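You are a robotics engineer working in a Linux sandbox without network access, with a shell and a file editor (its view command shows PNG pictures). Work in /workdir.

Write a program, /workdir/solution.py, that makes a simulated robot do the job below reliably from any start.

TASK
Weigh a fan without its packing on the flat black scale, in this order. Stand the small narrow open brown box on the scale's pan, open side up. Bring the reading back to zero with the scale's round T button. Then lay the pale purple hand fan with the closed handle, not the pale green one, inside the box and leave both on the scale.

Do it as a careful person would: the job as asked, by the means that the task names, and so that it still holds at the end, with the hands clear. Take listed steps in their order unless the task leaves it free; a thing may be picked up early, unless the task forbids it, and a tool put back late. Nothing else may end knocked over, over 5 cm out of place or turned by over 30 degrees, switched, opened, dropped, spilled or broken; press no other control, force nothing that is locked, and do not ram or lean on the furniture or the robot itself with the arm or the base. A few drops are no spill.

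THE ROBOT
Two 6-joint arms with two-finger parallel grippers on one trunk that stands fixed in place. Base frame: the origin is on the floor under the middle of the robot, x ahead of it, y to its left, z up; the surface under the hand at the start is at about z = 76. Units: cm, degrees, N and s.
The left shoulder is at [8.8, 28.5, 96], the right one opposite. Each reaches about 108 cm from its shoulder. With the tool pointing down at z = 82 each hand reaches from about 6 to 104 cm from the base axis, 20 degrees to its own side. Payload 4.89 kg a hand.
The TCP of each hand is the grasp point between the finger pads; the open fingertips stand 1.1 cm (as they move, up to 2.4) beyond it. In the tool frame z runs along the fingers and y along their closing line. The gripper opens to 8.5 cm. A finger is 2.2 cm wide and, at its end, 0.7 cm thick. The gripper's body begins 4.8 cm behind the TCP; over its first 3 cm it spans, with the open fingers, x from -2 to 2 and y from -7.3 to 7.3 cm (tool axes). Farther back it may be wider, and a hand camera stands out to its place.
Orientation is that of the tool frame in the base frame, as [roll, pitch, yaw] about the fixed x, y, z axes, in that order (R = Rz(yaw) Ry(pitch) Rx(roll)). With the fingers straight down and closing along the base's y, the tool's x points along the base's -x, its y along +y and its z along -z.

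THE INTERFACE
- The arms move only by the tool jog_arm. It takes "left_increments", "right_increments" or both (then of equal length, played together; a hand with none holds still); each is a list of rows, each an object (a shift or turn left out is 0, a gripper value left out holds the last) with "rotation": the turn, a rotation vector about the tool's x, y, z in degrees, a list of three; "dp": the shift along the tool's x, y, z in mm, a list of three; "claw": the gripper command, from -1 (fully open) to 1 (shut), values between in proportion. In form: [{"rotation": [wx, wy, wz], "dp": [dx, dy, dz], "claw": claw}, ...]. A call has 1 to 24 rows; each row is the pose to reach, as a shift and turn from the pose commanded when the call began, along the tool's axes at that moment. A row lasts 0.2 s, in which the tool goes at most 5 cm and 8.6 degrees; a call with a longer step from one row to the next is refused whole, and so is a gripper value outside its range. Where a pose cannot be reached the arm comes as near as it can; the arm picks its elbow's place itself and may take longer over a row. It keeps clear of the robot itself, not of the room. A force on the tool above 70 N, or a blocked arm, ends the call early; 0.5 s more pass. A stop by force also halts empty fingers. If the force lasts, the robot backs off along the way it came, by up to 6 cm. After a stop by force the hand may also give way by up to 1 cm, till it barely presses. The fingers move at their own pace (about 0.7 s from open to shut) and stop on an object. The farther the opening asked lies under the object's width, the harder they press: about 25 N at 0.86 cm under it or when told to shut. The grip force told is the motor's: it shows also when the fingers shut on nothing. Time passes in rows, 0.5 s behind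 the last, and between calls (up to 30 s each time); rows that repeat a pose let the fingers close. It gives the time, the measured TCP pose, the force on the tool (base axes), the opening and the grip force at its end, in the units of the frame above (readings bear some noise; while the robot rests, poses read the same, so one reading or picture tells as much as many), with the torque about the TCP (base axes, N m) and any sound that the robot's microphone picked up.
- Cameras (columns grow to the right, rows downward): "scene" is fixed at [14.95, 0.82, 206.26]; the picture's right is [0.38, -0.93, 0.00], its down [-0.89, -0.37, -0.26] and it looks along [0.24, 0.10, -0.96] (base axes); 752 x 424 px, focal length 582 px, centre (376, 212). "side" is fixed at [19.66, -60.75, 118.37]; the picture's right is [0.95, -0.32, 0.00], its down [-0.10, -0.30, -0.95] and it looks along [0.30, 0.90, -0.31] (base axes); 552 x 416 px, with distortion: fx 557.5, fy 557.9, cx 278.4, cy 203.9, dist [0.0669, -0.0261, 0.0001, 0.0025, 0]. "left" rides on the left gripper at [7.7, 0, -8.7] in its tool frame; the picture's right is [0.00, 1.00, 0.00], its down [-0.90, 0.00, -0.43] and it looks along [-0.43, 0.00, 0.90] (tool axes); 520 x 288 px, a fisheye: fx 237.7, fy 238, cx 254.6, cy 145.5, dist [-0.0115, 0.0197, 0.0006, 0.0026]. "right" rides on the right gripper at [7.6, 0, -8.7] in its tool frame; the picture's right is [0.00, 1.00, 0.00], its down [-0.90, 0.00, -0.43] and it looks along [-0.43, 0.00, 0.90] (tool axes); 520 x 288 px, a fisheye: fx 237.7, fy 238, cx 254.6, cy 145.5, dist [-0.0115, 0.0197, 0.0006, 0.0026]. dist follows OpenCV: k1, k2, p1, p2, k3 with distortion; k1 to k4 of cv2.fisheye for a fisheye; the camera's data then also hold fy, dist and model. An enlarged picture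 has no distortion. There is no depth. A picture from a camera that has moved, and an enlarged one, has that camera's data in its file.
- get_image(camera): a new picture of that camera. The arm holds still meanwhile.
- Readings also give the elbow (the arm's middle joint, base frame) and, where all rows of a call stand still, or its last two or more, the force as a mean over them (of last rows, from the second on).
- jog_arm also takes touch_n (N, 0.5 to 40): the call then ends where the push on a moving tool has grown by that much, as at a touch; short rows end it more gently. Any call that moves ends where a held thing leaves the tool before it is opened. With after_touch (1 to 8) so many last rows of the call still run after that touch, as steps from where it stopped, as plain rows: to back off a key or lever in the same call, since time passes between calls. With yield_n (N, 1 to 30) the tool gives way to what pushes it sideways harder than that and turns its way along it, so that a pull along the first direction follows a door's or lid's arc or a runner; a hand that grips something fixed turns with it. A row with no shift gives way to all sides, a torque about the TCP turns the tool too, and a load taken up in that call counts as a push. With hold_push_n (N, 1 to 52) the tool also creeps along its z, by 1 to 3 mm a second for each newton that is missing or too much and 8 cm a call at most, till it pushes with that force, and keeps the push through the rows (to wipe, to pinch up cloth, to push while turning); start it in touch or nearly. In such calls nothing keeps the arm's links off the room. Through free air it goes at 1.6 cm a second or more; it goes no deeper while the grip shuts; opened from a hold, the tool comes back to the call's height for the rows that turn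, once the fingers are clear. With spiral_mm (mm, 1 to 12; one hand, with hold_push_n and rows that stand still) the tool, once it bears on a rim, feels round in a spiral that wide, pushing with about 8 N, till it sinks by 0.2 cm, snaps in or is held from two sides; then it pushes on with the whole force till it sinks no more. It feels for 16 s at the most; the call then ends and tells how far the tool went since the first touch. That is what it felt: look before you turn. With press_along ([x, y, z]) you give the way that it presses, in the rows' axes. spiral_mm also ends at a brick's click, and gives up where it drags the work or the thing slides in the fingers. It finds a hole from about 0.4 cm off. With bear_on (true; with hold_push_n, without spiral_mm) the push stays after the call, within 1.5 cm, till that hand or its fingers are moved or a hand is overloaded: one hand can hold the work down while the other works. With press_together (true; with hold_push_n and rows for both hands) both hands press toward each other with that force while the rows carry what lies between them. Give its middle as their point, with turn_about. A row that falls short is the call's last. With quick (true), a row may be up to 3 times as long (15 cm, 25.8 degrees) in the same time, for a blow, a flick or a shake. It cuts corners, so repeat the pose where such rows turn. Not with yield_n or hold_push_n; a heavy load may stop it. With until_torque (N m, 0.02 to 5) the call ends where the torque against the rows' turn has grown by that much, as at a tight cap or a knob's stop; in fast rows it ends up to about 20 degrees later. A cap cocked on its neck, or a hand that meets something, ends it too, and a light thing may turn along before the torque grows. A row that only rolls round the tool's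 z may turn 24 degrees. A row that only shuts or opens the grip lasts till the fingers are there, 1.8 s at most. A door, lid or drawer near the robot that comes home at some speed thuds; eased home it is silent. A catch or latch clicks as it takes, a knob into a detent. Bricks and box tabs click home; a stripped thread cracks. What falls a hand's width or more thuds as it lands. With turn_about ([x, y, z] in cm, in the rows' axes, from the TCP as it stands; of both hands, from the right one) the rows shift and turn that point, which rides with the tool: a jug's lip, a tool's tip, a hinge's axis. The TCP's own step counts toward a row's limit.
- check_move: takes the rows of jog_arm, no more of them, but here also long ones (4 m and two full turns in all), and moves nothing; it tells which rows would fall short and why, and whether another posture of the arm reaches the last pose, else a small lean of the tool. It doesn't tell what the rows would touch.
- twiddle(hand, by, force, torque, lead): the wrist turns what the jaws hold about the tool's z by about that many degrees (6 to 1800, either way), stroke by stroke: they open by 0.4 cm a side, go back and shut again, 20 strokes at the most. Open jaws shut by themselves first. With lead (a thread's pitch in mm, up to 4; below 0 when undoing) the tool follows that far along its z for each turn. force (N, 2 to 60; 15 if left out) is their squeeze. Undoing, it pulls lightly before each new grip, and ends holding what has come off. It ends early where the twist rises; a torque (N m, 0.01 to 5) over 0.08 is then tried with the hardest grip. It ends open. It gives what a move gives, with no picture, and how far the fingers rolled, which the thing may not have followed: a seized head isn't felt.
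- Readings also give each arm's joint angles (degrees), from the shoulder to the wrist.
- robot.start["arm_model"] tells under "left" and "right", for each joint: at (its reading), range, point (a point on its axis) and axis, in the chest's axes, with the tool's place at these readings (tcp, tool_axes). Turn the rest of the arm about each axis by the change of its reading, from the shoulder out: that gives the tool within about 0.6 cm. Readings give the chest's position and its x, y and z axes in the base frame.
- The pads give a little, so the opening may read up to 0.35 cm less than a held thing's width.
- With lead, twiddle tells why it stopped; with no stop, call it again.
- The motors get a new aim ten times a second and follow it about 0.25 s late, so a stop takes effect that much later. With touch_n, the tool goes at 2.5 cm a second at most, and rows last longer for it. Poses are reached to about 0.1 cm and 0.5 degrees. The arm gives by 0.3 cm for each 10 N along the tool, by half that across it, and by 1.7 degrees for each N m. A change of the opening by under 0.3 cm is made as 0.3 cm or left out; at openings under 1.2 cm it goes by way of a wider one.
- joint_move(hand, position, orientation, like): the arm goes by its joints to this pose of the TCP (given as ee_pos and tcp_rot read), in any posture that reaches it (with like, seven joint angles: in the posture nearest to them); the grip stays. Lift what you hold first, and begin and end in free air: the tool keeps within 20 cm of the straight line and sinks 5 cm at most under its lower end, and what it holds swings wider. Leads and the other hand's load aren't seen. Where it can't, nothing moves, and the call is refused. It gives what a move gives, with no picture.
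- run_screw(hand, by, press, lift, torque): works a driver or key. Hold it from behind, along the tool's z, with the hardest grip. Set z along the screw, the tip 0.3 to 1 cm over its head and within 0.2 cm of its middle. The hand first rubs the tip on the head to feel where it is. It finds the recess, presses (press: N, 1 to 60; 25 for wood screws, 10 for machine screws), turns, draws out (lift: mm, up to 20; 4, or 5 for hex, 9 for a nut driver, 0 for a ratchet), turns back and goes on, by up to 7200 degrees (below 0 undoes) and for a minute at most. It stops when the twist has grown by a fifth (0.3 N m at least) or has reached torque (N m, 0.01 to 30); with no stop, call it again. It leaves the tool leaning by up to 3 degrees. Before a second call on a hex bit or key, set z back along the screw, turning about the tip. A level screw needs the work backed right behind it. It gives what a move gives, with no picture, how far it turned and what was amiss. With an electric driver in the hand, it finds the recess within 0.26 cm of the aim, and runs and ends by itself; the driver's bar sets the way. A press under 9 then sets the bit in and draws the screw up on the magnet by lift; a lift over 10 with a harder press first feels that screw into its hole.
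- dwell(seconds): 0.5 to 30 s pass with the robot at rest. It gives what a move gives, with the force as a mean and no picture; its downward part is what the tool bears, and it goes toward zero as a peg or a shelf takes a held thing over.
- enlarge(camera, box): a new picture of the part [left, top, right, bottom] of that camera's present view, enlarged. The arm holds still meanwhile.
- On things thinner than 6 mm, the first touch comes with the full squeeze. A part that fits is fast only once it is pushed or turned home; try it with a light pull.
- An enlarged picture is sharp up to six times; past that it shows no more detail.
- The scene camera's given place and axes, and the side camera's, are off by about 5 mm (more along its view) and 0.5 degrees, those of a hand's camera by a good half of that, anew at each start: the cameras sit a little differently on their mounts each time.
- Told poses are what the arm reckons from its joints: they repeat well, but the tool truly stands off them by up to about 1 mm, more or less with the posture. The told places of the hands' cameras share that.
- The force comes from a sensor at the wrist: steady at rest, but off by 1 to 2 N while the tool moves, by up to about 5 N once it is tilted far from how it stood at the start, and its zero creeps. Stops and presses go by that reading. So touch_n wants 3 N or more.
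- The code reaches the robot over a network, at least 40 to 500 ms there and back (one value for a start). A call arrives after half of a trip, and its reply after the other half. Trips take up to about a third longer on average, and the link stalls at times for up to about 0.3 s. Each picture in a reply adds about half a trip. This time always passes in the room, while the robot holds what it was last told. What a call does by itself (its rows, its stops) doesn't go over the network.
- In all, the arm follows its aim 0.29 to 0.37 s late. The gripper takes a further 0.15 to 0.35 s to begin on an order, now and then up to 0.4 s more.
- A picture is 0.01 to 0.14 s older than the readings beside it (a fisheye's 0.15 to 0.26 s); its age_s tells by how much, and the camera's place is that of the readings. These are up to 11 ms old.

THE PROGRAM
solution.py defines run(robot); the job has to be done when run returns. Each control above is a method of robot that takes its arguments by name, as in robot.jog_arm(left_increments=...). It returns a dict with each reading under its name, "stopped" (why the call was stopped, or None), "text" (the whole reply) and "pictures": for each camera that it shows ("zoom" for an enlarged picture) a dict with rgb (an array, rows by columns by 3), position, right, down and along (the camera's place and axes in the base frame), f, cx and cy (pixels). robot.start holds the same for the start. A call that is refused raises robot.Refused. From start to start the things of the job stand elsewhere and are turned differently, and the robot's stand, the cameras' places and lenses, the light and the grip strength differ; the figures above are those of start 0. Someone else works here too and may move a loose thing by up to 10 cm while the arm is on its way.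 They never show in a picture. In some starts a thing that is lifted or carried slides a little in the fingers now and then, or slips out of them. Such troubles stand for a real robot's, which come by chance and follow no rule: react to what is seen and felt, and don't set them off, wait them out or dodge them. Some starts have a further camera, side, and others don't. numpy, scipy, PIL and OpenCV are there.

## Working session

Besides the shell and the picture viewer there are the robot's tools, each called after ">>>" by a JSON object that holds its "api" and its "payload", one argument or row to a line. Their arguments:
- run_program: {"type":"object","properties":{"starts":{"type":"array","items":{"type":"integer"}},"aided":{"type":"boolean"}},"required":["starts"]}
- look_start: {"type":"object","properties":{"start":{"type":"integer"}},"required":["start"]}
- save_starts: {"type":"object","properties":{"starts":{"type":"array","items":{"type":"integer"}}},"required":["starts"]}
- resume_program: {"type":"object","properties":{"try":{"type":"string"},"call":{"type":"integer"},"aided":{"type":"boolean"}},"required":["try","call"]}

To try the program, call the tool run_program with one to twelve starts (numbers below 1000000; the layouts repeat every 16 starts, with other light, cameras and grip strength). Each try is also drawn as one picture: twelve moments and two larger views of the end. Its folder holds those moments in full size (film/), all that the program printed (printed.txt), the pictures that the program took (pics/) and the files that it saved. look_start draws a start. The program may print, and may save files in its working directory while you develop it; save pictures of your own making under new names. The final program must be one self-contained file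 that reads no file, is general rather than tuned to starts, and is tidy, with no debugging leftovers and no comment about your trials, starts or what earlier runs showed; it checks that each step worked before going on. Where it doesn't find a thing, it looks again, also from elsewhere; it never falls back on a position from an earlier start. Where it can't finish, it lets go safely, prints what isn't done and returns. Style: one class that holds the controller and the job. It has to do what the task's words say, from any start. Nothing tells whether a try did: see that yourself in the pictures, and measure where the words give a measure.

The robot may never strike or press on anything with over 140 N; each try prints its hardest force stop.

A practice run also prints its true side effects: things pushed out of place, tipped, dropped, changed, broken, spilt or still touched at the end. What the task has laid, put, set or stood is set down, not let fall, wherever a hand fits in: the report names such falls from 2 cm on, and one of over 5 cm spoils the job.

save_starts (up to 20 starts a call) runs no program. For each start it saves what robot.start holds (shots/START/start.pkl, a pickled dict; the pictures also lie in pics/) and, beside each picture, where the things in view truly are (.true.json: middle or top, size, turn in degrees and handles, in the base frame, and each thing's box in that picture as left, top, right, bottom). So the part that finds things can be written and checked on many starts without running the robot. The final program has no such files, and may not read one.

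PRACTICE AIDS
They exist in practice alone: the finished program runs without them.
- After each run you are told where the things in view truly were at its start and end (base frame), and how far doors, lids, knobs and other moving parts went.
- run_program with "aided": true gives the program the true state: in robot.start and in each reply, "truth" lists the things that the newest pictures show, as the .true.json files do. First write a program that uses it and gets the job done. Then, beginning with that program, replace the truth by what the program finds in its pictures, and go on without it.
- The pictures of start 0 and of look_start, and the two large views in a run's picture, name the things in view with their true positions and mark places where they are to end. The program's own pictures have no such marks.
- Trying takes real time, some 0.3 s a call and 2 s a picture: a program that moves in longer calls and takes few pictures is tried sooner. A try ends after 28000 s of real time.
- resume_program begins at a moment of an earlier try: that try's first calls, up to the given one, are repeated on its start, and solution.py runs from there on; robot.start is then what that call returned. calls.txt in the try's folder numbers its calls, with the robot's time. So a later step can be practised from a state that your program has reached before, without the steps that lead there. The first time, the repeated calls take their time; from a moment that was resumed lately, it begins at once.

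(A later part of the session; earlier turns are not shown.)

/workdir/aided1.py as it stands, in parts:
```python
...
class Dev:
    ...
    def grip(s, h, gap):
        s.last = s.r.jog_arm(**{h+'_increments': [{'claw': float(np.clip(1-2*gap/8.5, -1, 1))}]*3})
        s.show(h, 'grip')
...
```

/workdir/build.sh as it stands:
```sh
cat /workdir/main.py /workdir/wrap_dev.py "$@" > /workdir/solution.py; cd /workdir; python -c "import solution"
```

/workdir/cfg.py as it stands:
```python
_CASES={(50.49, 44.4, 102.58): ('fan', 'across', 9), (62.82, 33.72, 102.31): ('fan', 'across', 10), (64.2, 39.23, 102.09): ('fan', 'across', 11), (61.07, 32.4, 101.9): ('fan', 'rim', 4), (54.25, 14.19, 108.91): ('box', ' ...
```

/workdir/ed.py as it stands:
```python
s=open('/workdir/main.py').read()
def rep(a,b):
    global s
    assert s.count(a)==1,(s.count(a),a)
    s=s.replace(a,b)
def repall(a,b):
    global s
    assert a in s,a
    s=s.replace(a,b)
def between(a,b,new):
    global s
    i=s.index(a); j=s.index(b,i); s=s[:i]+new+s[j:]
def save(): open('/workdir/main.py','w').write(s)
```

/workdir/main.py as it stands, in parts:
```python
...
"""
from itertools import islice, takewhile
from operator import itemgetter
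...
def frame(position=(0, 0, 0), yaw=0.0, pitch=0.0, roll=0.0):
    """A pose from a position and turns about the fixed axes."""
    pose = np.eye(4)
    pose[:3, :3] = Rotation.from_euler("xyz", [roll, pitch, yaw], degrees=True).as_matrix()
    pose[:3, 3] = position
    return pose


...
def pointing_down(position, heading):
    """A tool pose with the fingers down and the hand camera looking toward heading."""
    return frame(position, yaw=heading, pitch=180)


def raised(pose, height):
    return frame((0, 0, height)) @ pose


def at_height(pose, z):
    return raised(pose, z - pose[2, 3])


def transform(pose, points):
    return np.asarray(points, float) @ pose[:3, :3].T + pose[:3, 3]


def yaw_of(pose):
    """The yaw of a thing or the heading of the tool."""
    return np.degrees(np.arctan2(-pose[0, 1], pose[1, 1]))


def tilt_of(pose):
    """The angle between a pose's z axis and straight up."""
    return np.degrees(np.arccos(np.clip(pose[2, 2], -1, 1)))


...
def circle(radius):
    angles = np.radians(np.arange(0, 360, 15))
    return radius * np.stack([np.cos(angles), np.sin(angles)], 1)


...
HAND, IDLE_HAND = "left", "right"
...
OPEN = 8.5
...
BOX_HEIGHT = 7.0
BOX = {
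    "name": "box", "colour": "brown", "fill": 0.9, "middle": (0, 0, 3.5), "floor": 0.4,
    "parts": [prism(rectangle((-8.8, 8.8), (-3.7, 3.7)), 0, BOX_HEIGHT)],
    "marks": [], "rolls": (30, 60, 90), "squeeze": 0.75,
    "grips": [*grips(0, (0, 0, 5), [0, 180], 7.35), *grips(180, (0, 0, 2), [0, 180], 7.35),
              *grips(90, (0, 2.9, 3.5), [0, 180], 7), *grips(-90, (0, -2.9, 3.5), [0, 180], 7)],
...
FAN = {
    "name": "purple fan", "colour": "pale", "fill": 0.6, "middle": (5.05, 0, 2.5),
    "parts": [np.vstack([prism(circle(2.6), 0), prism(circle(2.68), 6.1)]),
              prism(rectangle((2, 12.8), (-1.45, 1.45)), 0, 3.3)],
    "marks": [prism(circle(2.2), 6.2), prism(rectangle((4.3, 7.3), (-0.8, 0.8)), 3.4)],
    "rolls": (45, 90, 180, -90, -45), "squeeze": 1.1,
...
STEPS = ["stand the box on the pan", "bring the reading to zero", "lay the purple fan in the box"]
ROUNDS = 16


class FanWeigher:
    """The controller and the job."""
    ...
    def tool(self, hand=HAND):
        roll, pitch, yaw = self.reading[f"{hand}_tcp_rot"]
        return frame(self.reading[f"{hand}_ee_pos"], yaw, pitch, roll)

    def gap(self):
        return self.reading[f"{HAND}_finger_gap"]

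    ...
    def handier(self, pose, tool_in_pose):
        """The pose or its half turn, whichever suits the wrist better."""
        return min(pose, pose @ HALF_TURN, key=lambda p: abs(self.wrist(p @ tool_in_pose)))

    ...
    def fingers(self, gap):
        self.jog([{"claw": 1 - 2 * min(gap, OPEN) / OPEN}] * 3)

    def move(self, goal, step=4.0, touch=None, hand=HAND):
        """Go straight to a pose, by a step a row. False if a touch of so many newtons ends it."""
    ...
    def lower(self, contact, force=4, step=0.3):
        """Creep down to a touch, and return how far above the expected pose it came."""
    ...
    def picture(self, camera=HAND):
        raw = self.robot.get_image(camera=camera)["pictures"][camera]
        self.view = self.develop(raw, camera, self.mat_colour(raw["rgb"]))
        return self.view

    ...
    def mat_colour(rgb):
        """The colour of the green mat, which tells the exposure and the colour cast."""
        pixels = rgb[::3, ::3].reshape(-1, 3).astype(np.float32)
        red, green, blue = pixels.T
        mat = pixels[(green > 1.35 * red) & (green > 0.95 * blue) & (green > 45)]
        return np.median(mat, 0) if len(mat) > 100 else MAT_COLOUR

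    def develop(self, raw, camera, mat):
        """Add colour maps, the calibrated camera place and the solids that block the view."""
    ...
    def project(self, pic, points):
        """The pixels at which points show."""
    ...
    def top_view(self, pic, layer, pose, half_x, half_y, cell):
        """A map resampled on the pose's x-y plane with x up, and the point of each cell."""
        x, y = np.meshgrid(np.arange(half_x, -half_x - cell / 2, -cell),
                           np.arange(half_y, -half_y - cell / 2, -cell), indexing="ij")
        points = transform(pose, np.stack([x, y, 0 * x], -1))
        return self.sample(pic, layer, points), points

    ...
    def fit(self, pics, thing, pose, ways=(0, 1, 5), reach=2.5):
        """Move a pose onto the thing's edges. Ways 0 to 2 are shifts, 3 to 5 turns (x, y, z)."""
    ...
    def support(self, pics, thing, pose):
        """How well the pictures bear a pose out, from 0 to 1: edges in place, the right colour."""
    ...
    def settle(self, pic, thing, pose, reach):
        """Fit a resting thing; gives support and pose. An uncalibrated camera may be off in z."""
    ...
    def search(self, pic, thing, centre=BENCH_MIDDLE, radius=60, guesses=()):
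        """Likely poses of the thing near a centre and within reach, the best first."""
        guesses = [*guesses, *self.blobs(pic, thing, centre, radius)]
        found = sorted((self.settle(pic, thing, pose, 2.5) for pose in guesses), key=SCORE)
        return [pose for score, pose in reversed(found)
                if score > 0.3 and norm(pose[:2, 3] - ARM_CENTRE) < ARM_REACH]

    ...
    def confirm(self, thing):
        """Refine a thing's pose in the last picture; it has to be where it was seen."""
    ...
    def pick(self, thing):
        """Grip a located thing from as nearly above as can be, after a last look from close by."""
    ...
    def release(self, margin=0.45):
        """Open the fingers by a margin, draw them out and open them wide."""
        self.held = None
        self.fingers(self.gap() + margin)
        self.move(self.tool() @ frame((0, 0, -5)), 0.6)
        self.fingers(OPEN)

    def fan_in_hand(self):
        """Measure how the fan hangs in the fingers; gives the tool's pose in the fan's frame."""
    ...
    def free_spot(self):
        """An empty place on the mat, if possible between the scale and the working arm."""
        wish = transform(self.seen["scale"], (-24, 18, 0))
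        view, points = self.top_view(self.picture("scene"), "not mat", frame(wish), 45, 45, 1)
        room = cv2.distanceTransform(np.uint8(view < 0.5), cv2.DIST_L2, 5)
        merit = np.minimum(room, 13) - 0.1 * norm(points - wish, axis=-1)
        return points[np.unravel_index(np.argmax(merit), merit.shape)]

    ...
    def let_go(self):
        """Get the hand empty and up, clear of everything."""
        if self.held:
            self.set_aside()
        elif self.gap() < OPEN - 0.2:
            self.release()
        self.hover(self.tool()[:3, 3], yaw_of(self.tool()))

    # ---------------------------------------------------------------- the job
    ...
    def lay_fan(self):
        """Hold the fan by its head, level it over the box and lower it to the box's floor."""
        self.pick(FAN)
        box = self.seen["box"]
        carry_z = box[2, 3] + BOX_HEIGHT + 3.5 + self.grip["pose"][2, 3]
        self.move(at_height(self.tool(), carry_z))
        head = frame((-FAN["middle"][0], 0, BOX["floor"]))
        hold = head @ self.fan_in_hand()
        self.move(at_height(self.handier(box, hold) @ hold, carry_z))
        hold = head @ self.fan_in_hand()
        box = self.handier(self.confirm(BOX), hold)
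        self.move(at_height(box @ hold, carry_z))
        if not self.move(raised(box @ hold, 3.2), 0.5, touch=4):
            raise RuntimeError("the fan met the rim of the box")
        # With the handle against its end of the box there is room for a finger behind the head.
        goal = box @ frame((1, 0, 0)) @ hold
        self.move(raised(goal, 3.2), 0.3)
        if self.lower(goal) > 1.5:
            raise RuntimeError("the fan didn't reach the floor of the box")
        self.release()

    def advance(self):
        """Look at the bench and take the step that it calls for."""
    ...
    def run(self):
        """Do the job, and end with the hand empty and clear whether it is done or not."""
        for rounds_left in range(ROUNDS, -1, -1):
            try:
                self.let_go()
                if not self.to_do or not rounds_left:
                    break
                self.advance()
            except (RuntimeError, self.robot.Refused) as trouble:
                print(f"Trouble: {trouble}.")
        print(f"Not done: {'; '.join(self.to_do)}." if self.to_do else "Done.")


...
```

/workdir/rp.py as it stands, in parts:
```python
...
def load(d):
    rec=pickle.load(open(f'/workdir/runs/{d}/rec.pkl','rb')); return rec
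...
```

View /workdir/view/f123.png

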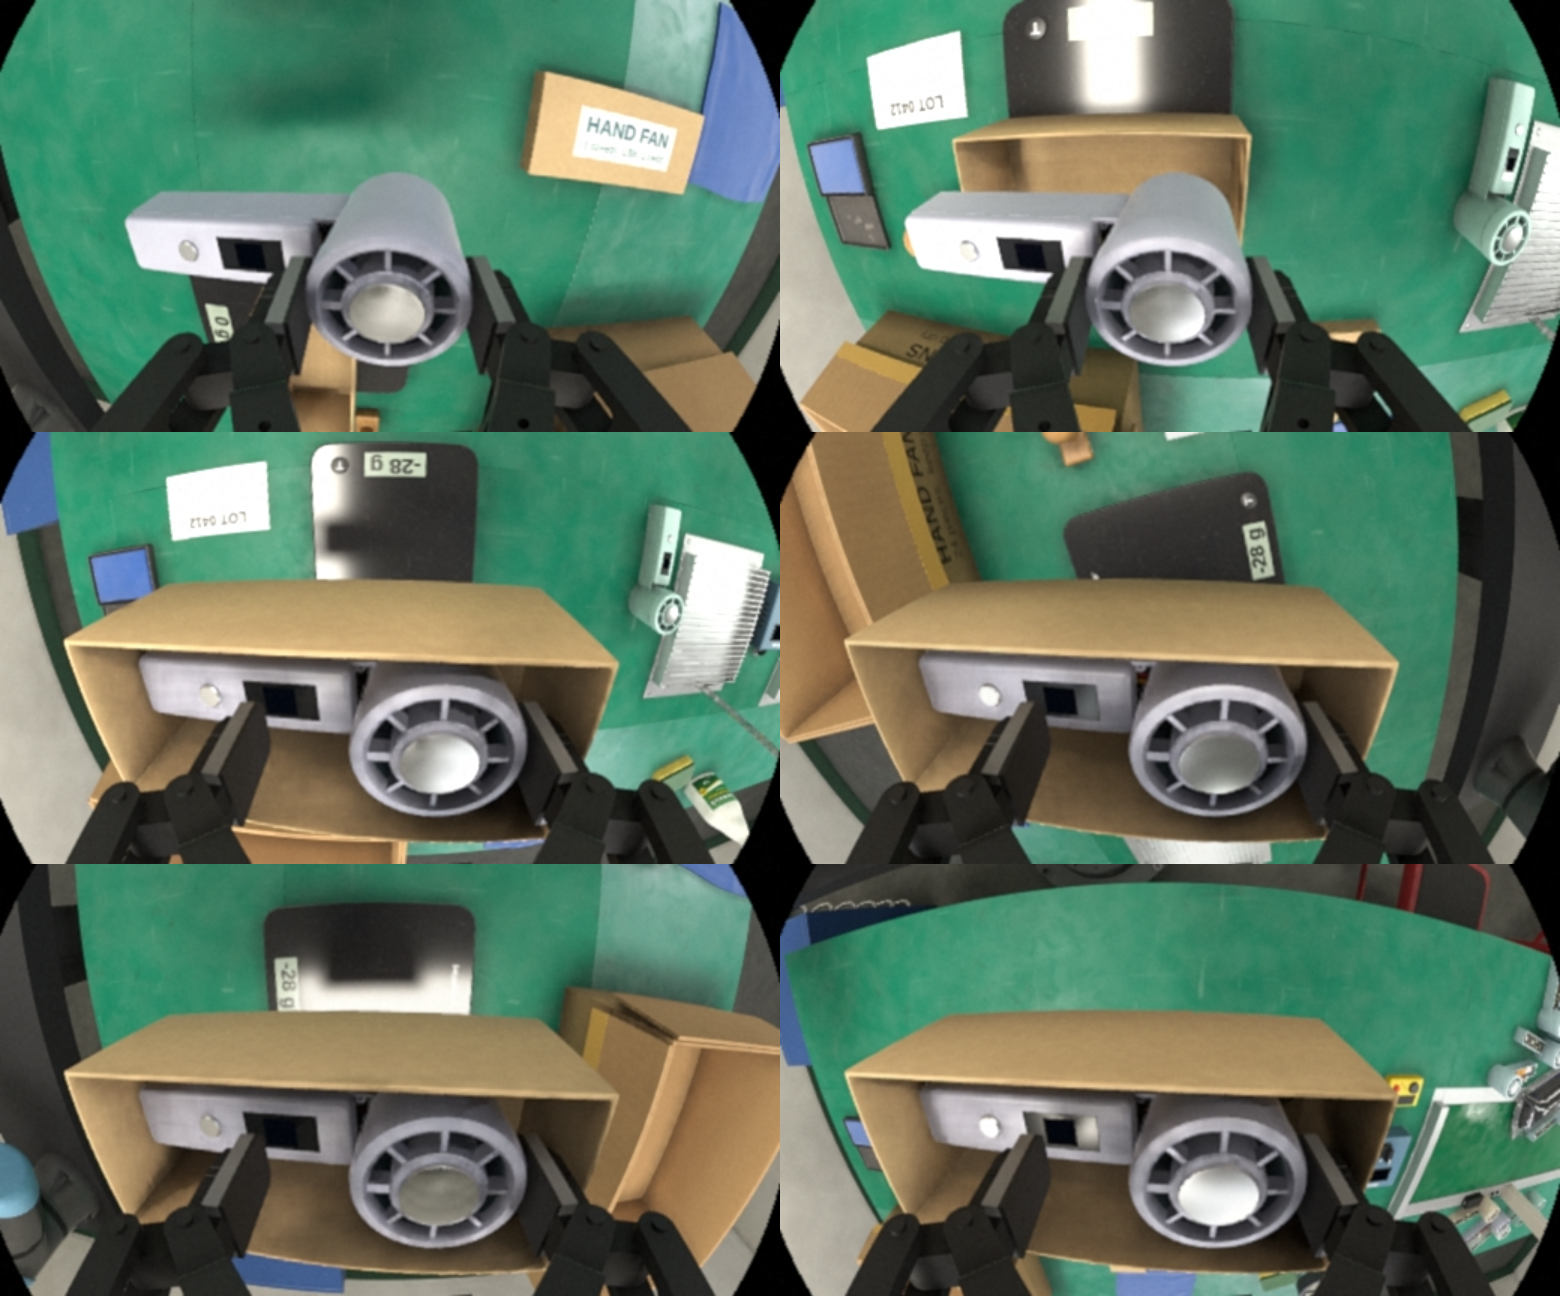

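```bash
cd /workdir && cat > t15.py <<'E'
import pickle,numpy as np,cv2,re
from main import *
np.set_printoptions(precision=2,suppress=True)
rec=pickle.load(open('runs/019_start123/rec.pkl','rb'))
class R: start=rec[0][2]
w=FanWeigher(R)
log=open('runs/019_start123/log.txt').read()
w.camera_shift=np.array([float(x) for x in re.search(r'calibrate \[\] -> None \[(.*?)\]',log).group(1).split()]); print(w.camera_shift)
def at(i):
    k=i
    while 'left_ee_pos' not in rec[k][2]: k-=1
    w.reading=rec[k][2]; raw=rec[i][2]['pictures']['left']
    return w.develop(raw,'left',w.mat_colour(raw['rgb']))
w.reading=rec[91][2]; T0=w.tool()
box0=frame((65.77,-9.97+1.5,77.8),90.4); fan0=frame((65.8,-5.92+1.5,78.2),-90)
out=[]
for i in (98,101,105):
    pic=at(i); T=w.tool()
    w.seen={}
    fan=w.fit([pic],FAN,T@inv(T0)@fan0,range(6),1.2)
    box=w.fit([pic],BOX,T@inv(T0)@box0,range(6),1.2)
    print(i,'support',w.support([pic],BOX,box),w.support([pic],FAN,fan))
    B=inv(T)@box; F=inv(T)@fan
    print(' rim outer mid in tool',transform(B,[(8.8,0,7),(-8.8,0,7)]),'box z axis',B[:3,2])
    print(' head top back in tool',transform(F,[(-2.68,0,6.1),(12.8,0,0)]),'fan in box',(inv(B)@F)[:3,3],(inv(B)@F)[:3,2])
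    im=cv2.resize(pic['rgb'],None,fx=3,fy=3,interpolation=cv2.INTER_CUBIC)
    for th,p,c in((BOX,box,(255,0,0)),(FAN,fan,(255,255,0))):
        for part in th['parts']:
            for q in w.project(pic,transform(p,part)): cv2.circle(im,tuple(np.int32(q*3)),2,c,-1)
    out.append(im)
cv2.imwrite('view/j123.png',out[0][...,::-1])
E
python t15.py; python - <<'E'
import pickle,json
for s in (0,):
    t=json.load(open(f'/workdir/shots/{s}/pics/000_scene.true.json'))
    for x in (t if isinstance(t,list) else t['things']):
        if x['name'] in('fan box','finished fan'): print(x)
E
```

```text
[-0.21 -0.32 -0.02]
98 support 0.32458710276390895 0.5490081170025994
 rim outer mid in tool [[  0.08   5.96  -1.69]
 [  0.08 -11.6   -0.48]] box z axis [ 0.01 -0.07 -1.  ]
 head top back in tool [[  0.27   4.05  -1.39]
 [  0.01 -10.77   6.17]] fan in box [4.37 0.11 0.66] [-0.03  0.01  1.  ]
101 support 0.33308978046267484 0.6143790849673203
 rim outer mid in tool [[ -0.02   5.93  -1.69]
 [ -0.03 -11.62  -0.32]] box z axis [-0.01 -0.08 -1.  ]
 head top back in tool [[  0.17   4.05  -1.32]
 [ -0.05 -10.75   6.28]] fan in box [4.36 0.04 0.62] [-0.02  0.02  1.  ]
105 support 0.4145716450923731 0.41801514072355883
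 rim outer mid in tool [[  0.15   5.79  -1.76]
 [  0.12 -11.75  -0.34]] box z axis [ 0.02 -0.08 -1.  ]
 head top back in tool [[  0.22   3.98  -1.33]
 [  0.01 -10.8    6.31]] fan in box [4.41 0.12 0.56] [-0.02 -0.01  1.  ]
{'name': 'fan box', 'centre': [40.5, 31.7, 79.5], 'size': [7.4, 17.6, 7.0], 'yaw': 80.0, 'tilt': 0, 'foot_top_z': [76.0, 83.0], 'box': [255, 170, 329, 257]}
{'name': 'finished fan', 'centre': [61.0, 17.6, 79.2], 'size': [15.5, 5.4, 6.4], 'yaw': -176.0, 'tilt': 0, 'foot_top_z': [76.0, 82.4], 'box': [368, 123, 403, 194]}
{'name': 'fan box', 'top': [40.5, 31.7, 76.1], 'size': [7.0, 17.2], 'yaw': 80.0}
{'name': 'finished fan', 'centre': [59.0, 34.0, 79.2], 'size': [15.5, 5.4, 6.4], 'yaw': 180.0, 'tilt': 0, 'foot_top_z': [76.0, 82.4], 'box': [299, 107, 337, 176]}
```

View /workdir/view/j123.png

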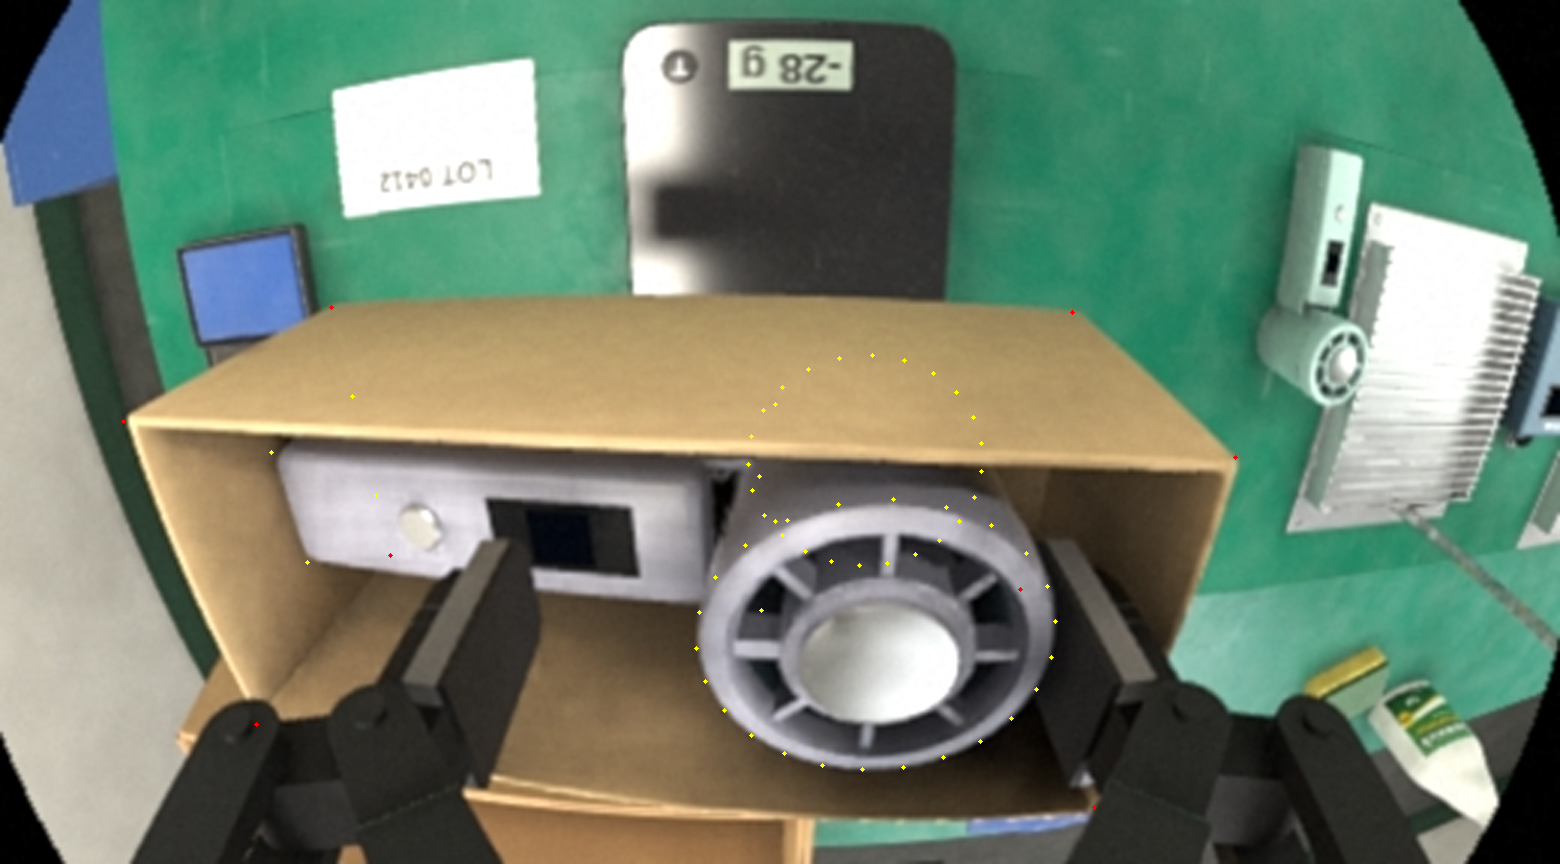

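```bash
cd /workdir && cp main.py old/main_v7.py && cat > exp1.py <<'E'

def run(robot):
    w=FanWeigher(robot)
    w.move(at_height(w.tool(IDLE_HAND), 125), hand=IDLE_HAND)
    w.move(pointing_down((70,-48,125), 0), hand=IDLE_HAND)
    cam=robot.start['pictures']['side']; c=np.array(cam['position'])
    P=np.array([36,-15,103.]); d=P-c; a=np.degrees(np.arctan2(d[1],d[0])); el=np.degrees(np.arctan2(-d[2],norm(d[:2])))
    w.fingers(5.4); ims=[]
    for h in (a,a-75):
        goal=frame(P,a,el)@pointing_down((0,0,0),h-a)
        w.move(goal)
        pic=dict(robot.get_image(camera='side')['pictures']['side'])
        px=w.project(pic,transform(goal,(0,0,-2))); r=7.5*pic['f']/norm(d)
        z=robot.enlarge(camera='side',box=[int(px[0]-r),int(px[1]-r*.75),int(px[0]+r),int(px[1]+r*.75)])['pictures']['zoom']
        z['g']=z['rgb'].mean(2).astype(np.float32)
        pl=frame(P,a,el)@frame((0,0,2),pitch=-90)
        v,_=w.top_view(z,'g',pl,5,7,0.02)
        ims.append(np.uint8(255*(np.nan_to_num(v)/255)**0.45))
    im=cv2.cvtColor(np.hstack(ims),cv2.COLOR_GRAY2BGR)
    for x in range(0,1402,50):
        for y in range(0,501,50): cv2.circle(im,(x,y),1,(0,0,255),-1)
    cv2.imwrite('finger.png',im)
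E
cat main.py exp1.py > solution.py
```

```text
(no output)
```

>>> {"api": "run_program", "payload": {
  "starts": [0],
  "aided": true
}}

```text
start 0: the program ran to its end; ended at 17 s after 9 calls; force stops 0; side effects: none; picture: runs/020_start0/film.png
truly, at the start (base frame, cm): fan box middle [40.5, 31.7, 79.5], turned 80.0 degrees; bench scale pan top [60.8, 0.0, 77.8], turned -90.0 degrees; bench scale tare button middle [50.4, -5.5, 77.9], slid to -0.0 (shut 0.0, open 0.2); finished fan middle [61.0, 17.6, 79.2], turned -176.0 degrees; fan box top [40.5, 31.7, 76.1], turned 80.0 degrees; vane wheel middle [71.0, 53.0, 98.5], turned to 0.0 degrees (shut 0.0, open 360.0); green fan power button middle [55.1, 34.0, 79.4], slid to -0.0 (shut 0.0, open 0.1); handle cover middle [56.1, 34.0, 79.0], turned 180.0 degrees; finished fan middle [59.0, 34.0, 79.2], turned 180.0 degrees; bench scale middle [59.0, 0.0, 76.9], turned -90.0 degrees; rubber stamp middle [66.0, -17.0, 79.9], turned -90.0 degrees; lot card middle [53.0, -20.0, 76.1], turned -90.0 degrees; purple fan power button middle [57.1, 17.4, 79.4], slid to -0.0 (shut 0.0, open 0.1); handle cover middle [58.1, 17.4, 79.0], turned -176.0 degrees; air tester switch middle [60.6, 70.0, 81.1], turned to 0.0 degrees (shut 0.0, open 90.0); ink pad middle [64.0, -35.0, 76.8], turned -90.0 degrees
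truly, at the end (base frame, cm): fan box middle [40.5, 31.7, 79.5], turned 80.0 degrees; bench scale pan top [60.8, 0.0, 77.8], turned -90.0 degrees; bench scale tare button middle [50.4, -5.5, 77.9], slid to -0.0 (shut 0.0, open 0.2); finished fan middle [61.0, 17.6, 79.2], turned -176.0 degrees; fan box top [40.5, 31.7, 76.1], turned 80.0 degrees; lot card middle [53.0, -20.0, 76.1], turned -90.0 degrees; bench scale middle [59.0, 0.0, 76.9], turned -90.0 degrees; rubber stamp middle [66.0, -17.0, 79.9], turned -90.0 degrees; ink pad middle [64.0, -35.0, 76.8], turned -90.0 degrees
truly, parts that move: bench scale tare button slides from 0 (shut) to 2 (open) mm: -0 at the start, -0 to -0 on the way, -0 at the end; vane wheel turns from 0 (shut) to 360 (open) degrees: 0 at the start, 0 to 0 on the way, 0 at the end; green fan power button slides from 0 (shut) to 1 (open) mm: -0 at the start, -0 to -0 on the way, -0 at the end; purple fan power button slides from 0 (shut) to 1 (open) mm: -0 at the start, -0 to -0 on the way, -0 at the end; air tester switch turns from 0 (shut) to 90 (open) degrees: 0 at the start, 0 to 0 on the way, 0 at the end; zero key slides from 0 (shut) to 2 (open) mm: -0 at the start, -0 to -0 on the way, -0 at the end; count key slides from 0 (shut) to 2 (open) mm: -0 at the start, -0 to -0 on the way, -0 at the end
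```

View /workdir/runs/020_start0/finger.png

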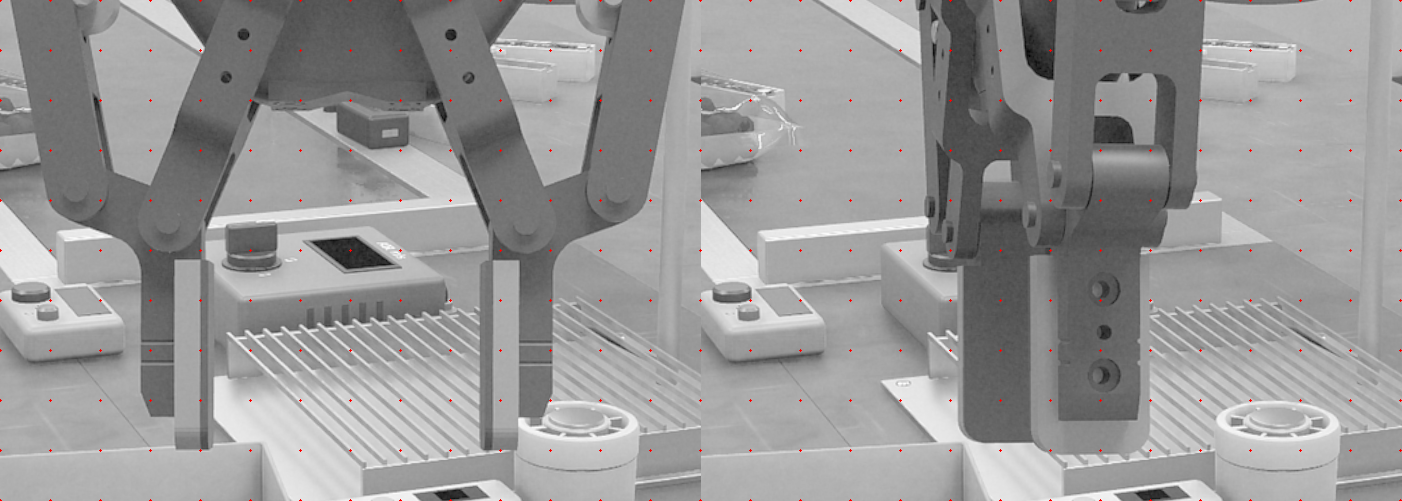

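```bash
cd /workdir && grep -n "def fan_in_hand" -A14 old/main_v6.py; grep -n "def lay_fan" -A28 old/main_v6.py; sed -n 88,100p runs/019_start123/calls.txt | cut -c1-200; python summ.py 00 01 | grep -o "h[0-9.]*t[0-9]* h[0-9.]*t[0-9]* cB[0-9.]* L[-0-9.]*" | sed 's/h[0-9.]*t/t/g; s/cB[0-9.]* //' | sort | tr '\n' ';'
```

```text
643:    def fan_in_hand(self):
644-        """Measure how the fan hangs; gives the tool's pose as seen from the levelled fan."""
645-        fan = self.fit([self.picture()], FAN, self.seen["purple fan"], range(6), 2)
646-        if self.support([self.view], FAN, fan) < 0.55 or tilt_of(fan) > 13:
647-            raise RuntimeError("the fan has slid too far in the fingers")
648-        self.seen["purple fan"], self.in_hand = fan, inv(self.tool()) @ fan
649-        return inv(frame(transform(fan, (0, 0, 3)) - (0, 0, 3), yaw_of(fan))) @ self.tool()
650-
651-    def free_spot(self):
652-        """An empty place on the mat, between the scale and the working arm."""
653-        front = transform(self.seen["scale"], (-24, 18, 0))
654-        view, points = self.top_view(self.picture("scene"), "not mat", frame(front), 45, 45, 1)
655-        room = cv2.distanceTransform(np.uint8(view < 0.5), cv2.DIST_L2, 5)
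656-        merit = np.minimum(room, 13) - 0.1 * norm(points - front, axis=-1)
657-        return points[np.unravel_index(np.argmax(merit), merit.shape)]
737:    def lay_fan(self):
738-        self.pick(FAN)
739-        box = self.seen["box"]
740-        carry_z = box[2, 3] + BOX_HEIGHT + 3.5 + self.grip.pose[2, 3]
741-        self.move(at_height(self.tool(), carry_z))
742-        head = frame((-FAN["middle"][0], 0, BOX_FLOOR))
743-        hold = head @ self.fan_in_hand()
744-        self.travel(at_height(self.handier(box, hold) @ hold, carry_z), carry_z)
745-        hold = head @ self.fan_in_hand()
746-        box = self.handier(self.confirm(BOX), hold)
747-        self.move(at_height(box @ hold, carry_z))
748-        if not self.move(raised(box @ hold, 3.2), 0.5, touch=4):
749-            raise RuntimeError("the fan met the rim of the box")
750-        # With the handle against its end of the box there is room for a finger behind the head.
751-        goal = box @ frame((1, 0, 0)) @ hold
752-        self.move(raised(goal, 3.2), 0.3)
753-        if self.lower(goal) > 1.2:
754-            raise RuntimeError("the fan didn't reach the floor of the box")
755-        self.release(0.45)
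756-
757-    def advance(self):
758-        """Look at the bench and take the step that it calls for."""
759-        self.survey()
760-        if not (self.fan_on_mat() or self.fan_in_box()):
761-            self.pick(FAN)
762-            self.set_aside()
763-        elif tilt_of(self.seen["box"]) > 40:
764-            self.pick(BOX)
765-            self.set_aside()
88 134.1 s jog_arm
89 136.1 s jog_arm
90 139.2 s jog_arm
91 140.9 s jog_arm
92 143.9 s jog_arm
93 145.8 s jog_arm
94 147.4 s jog_arm
95 148.7 s jog_arm
96 150.4 s jog_arm
97 152.0 s jog_arm
98 152.1 s get_image
99 152.8 s enlarge
100 156.2 s jog_arm
t0 t0 L0.12;t0 t0 L0.13;t0 t0 L0.17;t0 t0 L0.17;t0 t0 L0.17;t0 t0 L0.21;t0 t0 L0.21;t0 t0 L0.21;t0 t0 L0.22;t0 t1 L0.12;t0 t1 L0.13;t1 t0 L0.20;t1 t0 L0.21;t1 t0 L0.22;t1 t0 L0.23;t1 t0 L0.23;t1 t0 L0.25;t1 t0 L0.28;t1 t1 L0.05;t1 t1 L0.14;t1 t1 L0.14;t1 t1 L0.16;t1 t1 L0.19;t1 t1 L0.19;t1 t1 L0.20;t1 t1 L0.21;t1 t1 L0.24;t1 t1 L0.29;t1 t1 L0.51;t2 t2 L0.31;t2 t3 L0.27;t3 t3 L0.20;t3 t3 L0.31;t3 t5 L0.38;t3 t5 L1.07;t4 t3 L0.31;t4 t4 L0.85;t5 t0 L0.27;
```

```bash
cd /workdir && python - <<'E'
from ed import *
between_src=open('main.py').read()
a=between_src.index('    def fan_in_hand(self):'); b=between_src.index('    def free_spot(self):')
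new='''    def fan_in_hand(self):
        """Measure how the fan hangs in the fingers; gives the tool's pose over a level fan."""
        fan = self.fit([self.picture()], FAN, self.seen["purple fan"], range(6), 2)
        if self.support([self.view], FAN, fan) < 0.55 or tilt_of(fan) > 7:
            raise RuntimeError("the fan has slid too far in the fingers")
        self.seen["purple fan"], self.in_hand = fan, inv(self.tool()) @ fan
        return inv(frame(transform(fan, (0, 0, 3)) - (0, 0, 3), yaw_of(fan))) @ self.tool()

'''
open('main.py','w').write(between_src[:a]+new+between_src[b:])
E
cat > exp2.py <<'E'

def run(robot):
    w=FanWeigher(robot)
    w.camera_shift=np.array([-0.21,-0.32,-0.02])
    box=frame((65.77,-9.97,77.8),90.4); fan=frame((65.8,-5.92,78.2),-90)
    w.seen={'box':box,'purple fan':fan}
    def state(tag,n=3):
        f=[robot.dwell(seconds=2)['left_contact_force'][2] for _ in range(n)]
        pic=w.picture(); p=w.fit([pic],BOX,box,reach=1.2)
        print(tag,np.round(w.tool()[:3,3],2),f,'support %.2f'%w.support([pic],BOX,p),np.round(p[:3,3],2))
    state('hung',6)
    down=w.tool()@frame((0,0,5))
    print(w.move(raised(down,0.8),0.6,touch=4)); state('down',1)
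    print(w.move(raised(down,0.8)@frame(roll=8),0.6,touch=4),w.reading['left_tcp_rot']); state('rock',1)
    print(w.move(w.tool()@frame((0,0,-5)),0.6)); state('up',6)
E
cat main.py exp2.py > solution.py
```

```text
(no output)
```

>>> {"api": "resume_program", "payload": {
  "try": "019_start123",
  "call": 92,
  "aided": true
}}

```text
start 123: the program ran to its end; ended at 188 s after 21 calls; force stops 0; side effects: fan is still touched; box is still touched; picture: runs/021_start123/film.png
truly, at the start (base frame, cm): fan box middle [41.9, -9.0, 79.5], turned 75.0 degrees; bench scale pan top [65.8, -10.0, 77.8], turned -90.0 degrees; bench scale tare button middle [55.4, -15.5, 77.9], slid to -0.0 (shut 0.0, open 0.2); finished fan middle [66.0, 7.6, 79.2], turned -176.0 degrees; fan box top [41.9, -9.0, 76.1], turned 75.0 degrees; rubber stamp middle [71.0, -27.0, 79.9], turned -90.0 degrees; ink pad middle [69.0, -45.0, 76.8], turned -90.0 degrees; lot card middle [58.0, -30.0, 76.1], turned -90.0 degrees; purple fan power button middle [62.1, 7.4, 79.4], slid to -0.0 (shut 0.0, open 0.1); handle cover middle [61.1, 24.0, 79.0], turned 180.0 degrees; handle cover middle [63.1, 7.4, 79.0], turned -176.0 degrees; finished fan middle [64.0, 24.0, 79.2], turned 180.0 degrees; fan impeller middle [71.0, 8.0, 78.3], turned to -0.0 degrees (shut 0.0, open 360.0); shipping carton middle [101.2, -28.5, 85.5], turned -90.0 degrees; bench scale middle [64.0, -10.0, 76.9], turned -90.0 degrees
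truly, at the end (base frame, cm): fan box middle [65.7, -9.2, 87.5], turned 0.0 degrees; bench scale pan top [65.8, -10.0, 77.8], turned -90.0 degrees; bench scale tare button middle [55.4, -15.5, 77.9], slid to -0.0 (shut 0.0, open 0.2); finished fan middle [65.7, -10.0, 87.7], turned -89.0 degrees; fan box top [65.6, -9.7, 84.2], turned 0.0 degrees; fan impeller middle [65.6, -5.1, 86.2], turned to 7.5 degrees (shut 0.0, open 360.0); handle cover middle [65.7, -12.8, 87.9], turned -89.0 degrees; purple fan power button middle [65.8, -13.8, 88.4], slid to -0.0 (shut 0.0, open 0.1); bench scale middle [64.0, -10.0, 76.9], turned -90.0 degrees; rubber stamp middle [71.0, -27.0, 79.9], turned -90.0 degrees; lot card middle [58.0, -30.0, 76.1], turned -90.0 degrees; handle cover middle [61.1, 24.0, 79.0], turned 180.0 degrees; finished fan middle [64.0, 24.0, 79.2], turned 180.0 degrees; box lid middle [91.0, 12.0, 77.0], turned -90.0 degrees; ink pad middle [69.0, -45.0, 76.8], turned -90.0 degrees; shipping carton middle [101.2, -28.5, 85.5], turned -90.0 degrees
truly, parts that move: bench scale tare button slides from 0 (shut) to 2 (open) mm: -0 at the start, -0 to 1.5 on the way, -0 at the end; purple fan power button slides from 0 (shut) to 1 (open) mm: -0 at the start, -0 to -0 on the way, -0 at the end; fan impeller turns from 0 (shut) to 360 (open) degrees: -0 at the start, -7.3 to 7.5 on the way, 7.5 at the end; green fan power button slides from 0 (shut) to 1 (open) mm: -0 at the start, -0 to -0 on the way, -0 at the end
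hung [65.85 -5.4  89.32] [-2.4, -2.1, -2.2, -2.2, -2.2, -2.1] support 0.00 [66.79 -8.26 77.8 ]
True
down [65.86 -5.8  85.12] [-0.8] support 0.53 [65.86 -9.71 77.8 ]
True [-167.4, -0.8, -179.4]
rock [65.84 -5.83 85.15] [-1.3] support 0.29 [ 65.9  -10.42  77.8 ]
True
up [65.78 -4.7  89.98] [-1.7, -1.7, -1.7, -1.8, -1.6, -1.7] support 0.00 [66.86 -8.68 77.8 ]
```

```bash
cd /workdir && cat > exp2.py <<'E'

def run(robot):
    w=FanWeigher(robot)
    w.camera_shift=np.array([-0.21,-0.32,-0.02])
    box=frame((65.77,-9.97,77.8),90.4); fan=frame((65.8,-5.92,78.2),-90)
    w.seen={'box':box,'purple fan':fan}
    def state(tag,n=3):
        f=[robot.dwell(seconds=2)['left_contact_force'][2] for _ in range(n)]
        r=robot.get_image(camera='left')
        tr=[(t['centre'],t['tilt']) for t in r['truth'] if t['name'] in('fan box','finished fan') and 'centre' in t and t['centre'][1]<10]
        pic=w.picture(); p=w.fit([pic],BOX,box,reach=1.2)
        print(tag,np.round(w.tool()[:3,3],2),w.reading['left_tcp_rot'][0],f,'support %.2f'%w.support([pic],BOX,p),tr)
    down=w.tool()@frame((0,0,5))
    down=pointing_down(down[:3,3],yaw_of(down))
    w.move(raised(down,0.5),0.6,touch=4); state('down',1)
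    for k in range(1,7):
        w.move(raised(down,0.5*k)@frame(roll=6*(-1)**k),0.6,touch=4); state('rock',1)
    w.move(raised(down,5),0.6); state('up',3)
E
cat main.py exp2.py > solution.py
```

```text
(no output)
```

>>> {"api": "resume_program", "payload": {
  "try": "019_start123",
  "call": 92,
  "aided": true
}}

```text
start 123: the program ran to its end; ended at 186 s after 34 calls; force stops 0; side effects: none; picture: runs/022_start123/film.png
truly, at the start (base frame, cm): fan box middle [41.9, -9.0, 79.5], turned 75.0 degrees; bench scale pan top [65.8, -10.0, 77.8], turned -90.0 degrees; bench scale tare button middle [55.4, -15.5, 77.9], slid to -0.0 (shut 0.0, open 0.2); finished fan middle [66.0, 7.6, 79.2], turned -176.0 degrees; fan box top [41.9, -9.0, 76.1], turned 75.0 degrees; rubber stamp middle [71.0, -27.0, 79.9], turned -90.0 degrees; ink pad middle [69.0, -45.0, 76.8], turned -90.0 degrees; lot card middle [58.0, -30.0, 76.1], turned -90.0 degrees; purple fan power button middle [62.1, 7.4, 79.4], slid to -0.0 (shut 0.0, open 0.1); handle cover middle [61.1, 24.0, 79.0], turned 180.0 degrees; handle cover middle [63.1, 7.4, 79.0], turned -176.0 degrees; finished fan middle [64.0, 24.0, 79.2], turned 180.0 degrees; fan impeller middle [71.0, 8.0, 78.3], turned to -0.0 degrees (shut 0.0, open 360.0); shipping carton middle [101.2, -28.5, 85.5], turned -90.0 degrees; bench scale middle [64.0, -10.0, 76.9], turned -90.0 degrees
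truly, at the end (base frame, cm): fan box middle [65.8, -10.0, 81.3], turned 1.0 degrees; bench scale pan top [65.8, -10.0, 77.8], turned -90.0 degrees; bench scale tare button middle [55.4, -15.5, 77.9], slid to -0.0 (shut 0.0, open 0.2); finished fan middle [65.9, -10.8, 81.4], turned -89.0 degrees; fan box top [65.8, -10.0, 77.9], turned 1.0 degrees; fan impeller middle [65.8, -5.7, 80.5], turned to -4.4 degrees (shut 0.0, open 360.0); handle cover middle [66.0, -13.6, 81.1], turned -89.0 degrees; purple fan power button middle [66.0, -14.7, 81.6], slid to -0.0 (shut 0.0, open 0.1); bench scale middle [64.0, -10.0, 76.9], turned -90.0 degrees; rubber stamp middle [71.0, -27.0, 79.9], turned -90.0 degrees; lot card middle [58.0, -30.0, 76.1], turned -90.0 degrees; handle cover middle [61.1, 24.0, 79.0], turned 180.0 degrees; finished fan middle [64.0, 24.0, 79.2], turned 180.0 degrees; green fan power button middle [60.1, 24.0, 79.4], slid to -0.0 (shut 0.0, open 0.1); box lid middle [91.0, 12.0, 77.0], turned -90.0 degrees; ink pad middle [69.0, -45.0, 76.8], turned -90.0 degrees
truly, parts that move: bench scale tare button slides from 0 (shut) to 2 (open) mm: -0 at the start, -0 to -0 on the way, -0 at the end; purple fan power button slides from 0 (shut) to 1 (open) mm: -0 at the start, -0 to -0 on the way, -0 at the end; fan impeller turns from 0 (shut) to 360 (open) degrees: -0 at the start, -4.4 to -0 on the way, -4.4 at the end; green fan power button slides from 0 (shut) to 1 (open) mm: -0 at the start, -0 to -0 on the way, -0 at the end
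down [65.88 -5.77 84.89] -179.7 [0.4] support 0.77 [([65.8, -10.0, 81.3], 0), ([65.9, -10.7, 81.4], 0)]
rock [65.8  -5.82 84.87] 174.1 [0.4] support 0.82 [([65.8, -10.0, 81.3], 0), ([65.9, -10.7, 81.4], 0)]
rock [65.81 -5.81 85.34] -174.2 [-0.2] support 0.86 [([65.8, -10.1, 81.3], 0), ([65.9, -10.8, 81.4], 0)]
rock [65.83 -5.8  85.82] 174.1 [0.5] support 0.76 [([65.8, -10.0, 81.3], 0), ([65.9, -10.8, 81.4], 0)]
rock [65.79 -5.82 86.45] -174.2 [1.9] support 0.90 [([65.8, -10.0, 81.3], 0), ([65.9, -10.8, 81.4], 0)]
rock [65.82 -5.82 86.7 ] 174.2 [-0.3] support 0.82 [([65.8, -10.0, 81.3], 0), ([65.9, -10.8, 81.4], 0)]
rock [65.76 -5.81 87.34] -174.2 [0.0] support 0.87 [([65.8, -10.0, 81.3], 0), ([65.9, -10.8, 81.4], 0)]
up [65.84 -5.82 89.32] -179.7 [-0.4, -0.5, -0.7] support 0.96 [([65.8, -10.0, 81.3], 0), ([65.9, -10.8, 81.4], 0)]
```

```bash
cd /workdir && cat ed.py && python - <<'E'
s=open('main.py').read()
def rep(a,b):
    global s
    assert s.count(a)==1,(a,s.count(a)); s=s.replace(a,b)
rep('''        """Open the fingers by a margin, draw them out and open them wide."""
        self.held = None
        self.fingers(self.gap() + margin)
        self.move(self.tool() @ frame((0, 0, -5)), 0.6)
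        self.fingers(OPEN)
''','''        """Open the fingers by a margin and draw them back."""
        self.held = None
        self.fingers(self.gap() + margin)
        self.move(self.tool() @ frame((0, 0, -5)), 0.6)

    def leave_box(self):
        """Let go of the fan. If a wedged finger lifts the box, set that back and rock free."""
        down = self.tool()
        self.release()
        for _ in range(3):
            standing, _ = self.settle(self.picture(), BOX, self.seen["box"], 1.2)
            if standing > 0.4:
                break
            print("Trouble: the box didn't stay in place as the fingers left it.")
            for height, roll in ((0.5, 0), (0.5, -6), (1, 6), (1.5, -6), (2, 6), (2.5, 0), (5, 0)):
                self.move(raised(down, height) @ frame(roll=roll), 0.6, touch=4)
        self.fingers(OPEN)
''')
rep('''        elif self.gap() < OPEN - 0.2:
            self.release()
''','''        elif self.gap() < OPEN - 0.2:
            self.release()
            self.fingers(OPEN)
''')
rep('"""Hold the fan by its head, level it over the box and lower it to the box\'s floor."""','"""Hold the fan by its head, line it up over the box and lower it to the box\'s floor."""')
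rep('''        # With the handle against its end of the box there is room for a finger behind the head.
        goal = box @ frame((1, 0, 0)) @ hold
''','''        # With the handle against its end of the box, an upright finger fits in behind the head.
        goal = box @ frame((1.15, 0, 0)) @ hold
''')
rep('''            raise RuntimeError("the fan didn't reach the floor of the box")
        self.release()
''','''            raise RuntimeError("the fan didn't reach the floor of the box")
        self.leave_box()
''')
rep('''        for rounds_left in range(ROUNDS, -1, -1):
            try:
                self.let_go()
                if not self.to_do or not rounds_left:
                    break
                self.advance()
            except (RuntimeError, self.robot.Refused) as trouble:
                print(f"Trouble: {trouble}.")
''','''        troubles = Counter()
        for rounds_left in range(ROUNDS, -1, -1):
            try:
                self.let_go()
                if not self.to_do or not rounds_left or PATIENCE in troubles.values():
                    break
                self.advance()
            except (RuntimeError, self.robot.Refused) as trouble:
                print(f"Trouble: {trouble}.")
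                troubles[str(trouble)] += 1
''')
rep('ROUNDS = 16\n','ROUNDS = 16\nPATIENCE = 5  # how often the same trouble may come before the job is given up\n')
rep('from itertools import','from collections import Counter\nfrom itertools import')
open('main.py','w').write(s)
E
cat > hook_wedge.py <<'E'

def _lay_fan(self):
    mode=_CASES[min(_CASES,key=lambda c:norm(np.array(c)-self.robot.start['left_ee_pos']))]
    push,lean=mode
    self.pick(FAN)
    box = self.seen["box"]
    carry_z = box[2, 3] + BOX_HEIGHT + 3.5 + self.grip["pose"][2, 3]
    self.move(at_height(self.tool(), carry_z))
    head = frame((-FAN["middle"][0], 0, BOX["floor"]))
    hold = head @ self.fan_in_hand()
    self.move(at_height(self.handier(box, hold) @ hold, carry_z))
    hold = head @ self.fan_in_hand()
    box = self.handier(self.confirm(BOX), hold)
    self.move(at_height(box @ hold, carry_z))
    if not self.move(raised(box @ hold, 3.2), 0.5, touch=4):
        raise RuntimeError("the fan met the rim of the box")
    goal = box @ frame((push, 0, 0)) @ hold
    self.move(raised(goal, 3.2), 0.3)
    print('mode',mode,'early',self.lower(goal))
    self.leave_box()
FanWeigher.lay_fan=_lay_fan
E
python - <<'E'
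import pickle
c={tuple(pickle.load(open(f'/workdir/shots/{s}/start.pkl','rb'))['left_ee_pos']):m for s,m in ((1,(0.55,0)),(2,(0.4,0)),(3,(0.1,0)),(4,(1.6,0)))}
open('/workdir/cfg.py','w').write('_CASES=%r\n'%c)
E
sh build.sh hook_wedge.py cfg.py
```

```text
s=open('/workdir/main.py').read()
def rep(a,b):
    global s
    assert s.count(a)==1,(s.count(a),a)
    s=s.replace(a,b)
def repall(a,b):
    global s
    assert a in s,a
    s=s.replace(a,b)
def between(a,b,new):
    global s
    i=s.index(a); j=s.index(b,i); s=s[:i]+new+s[j:]
def save(): open('/workdir/main.py','w').write(s)
```

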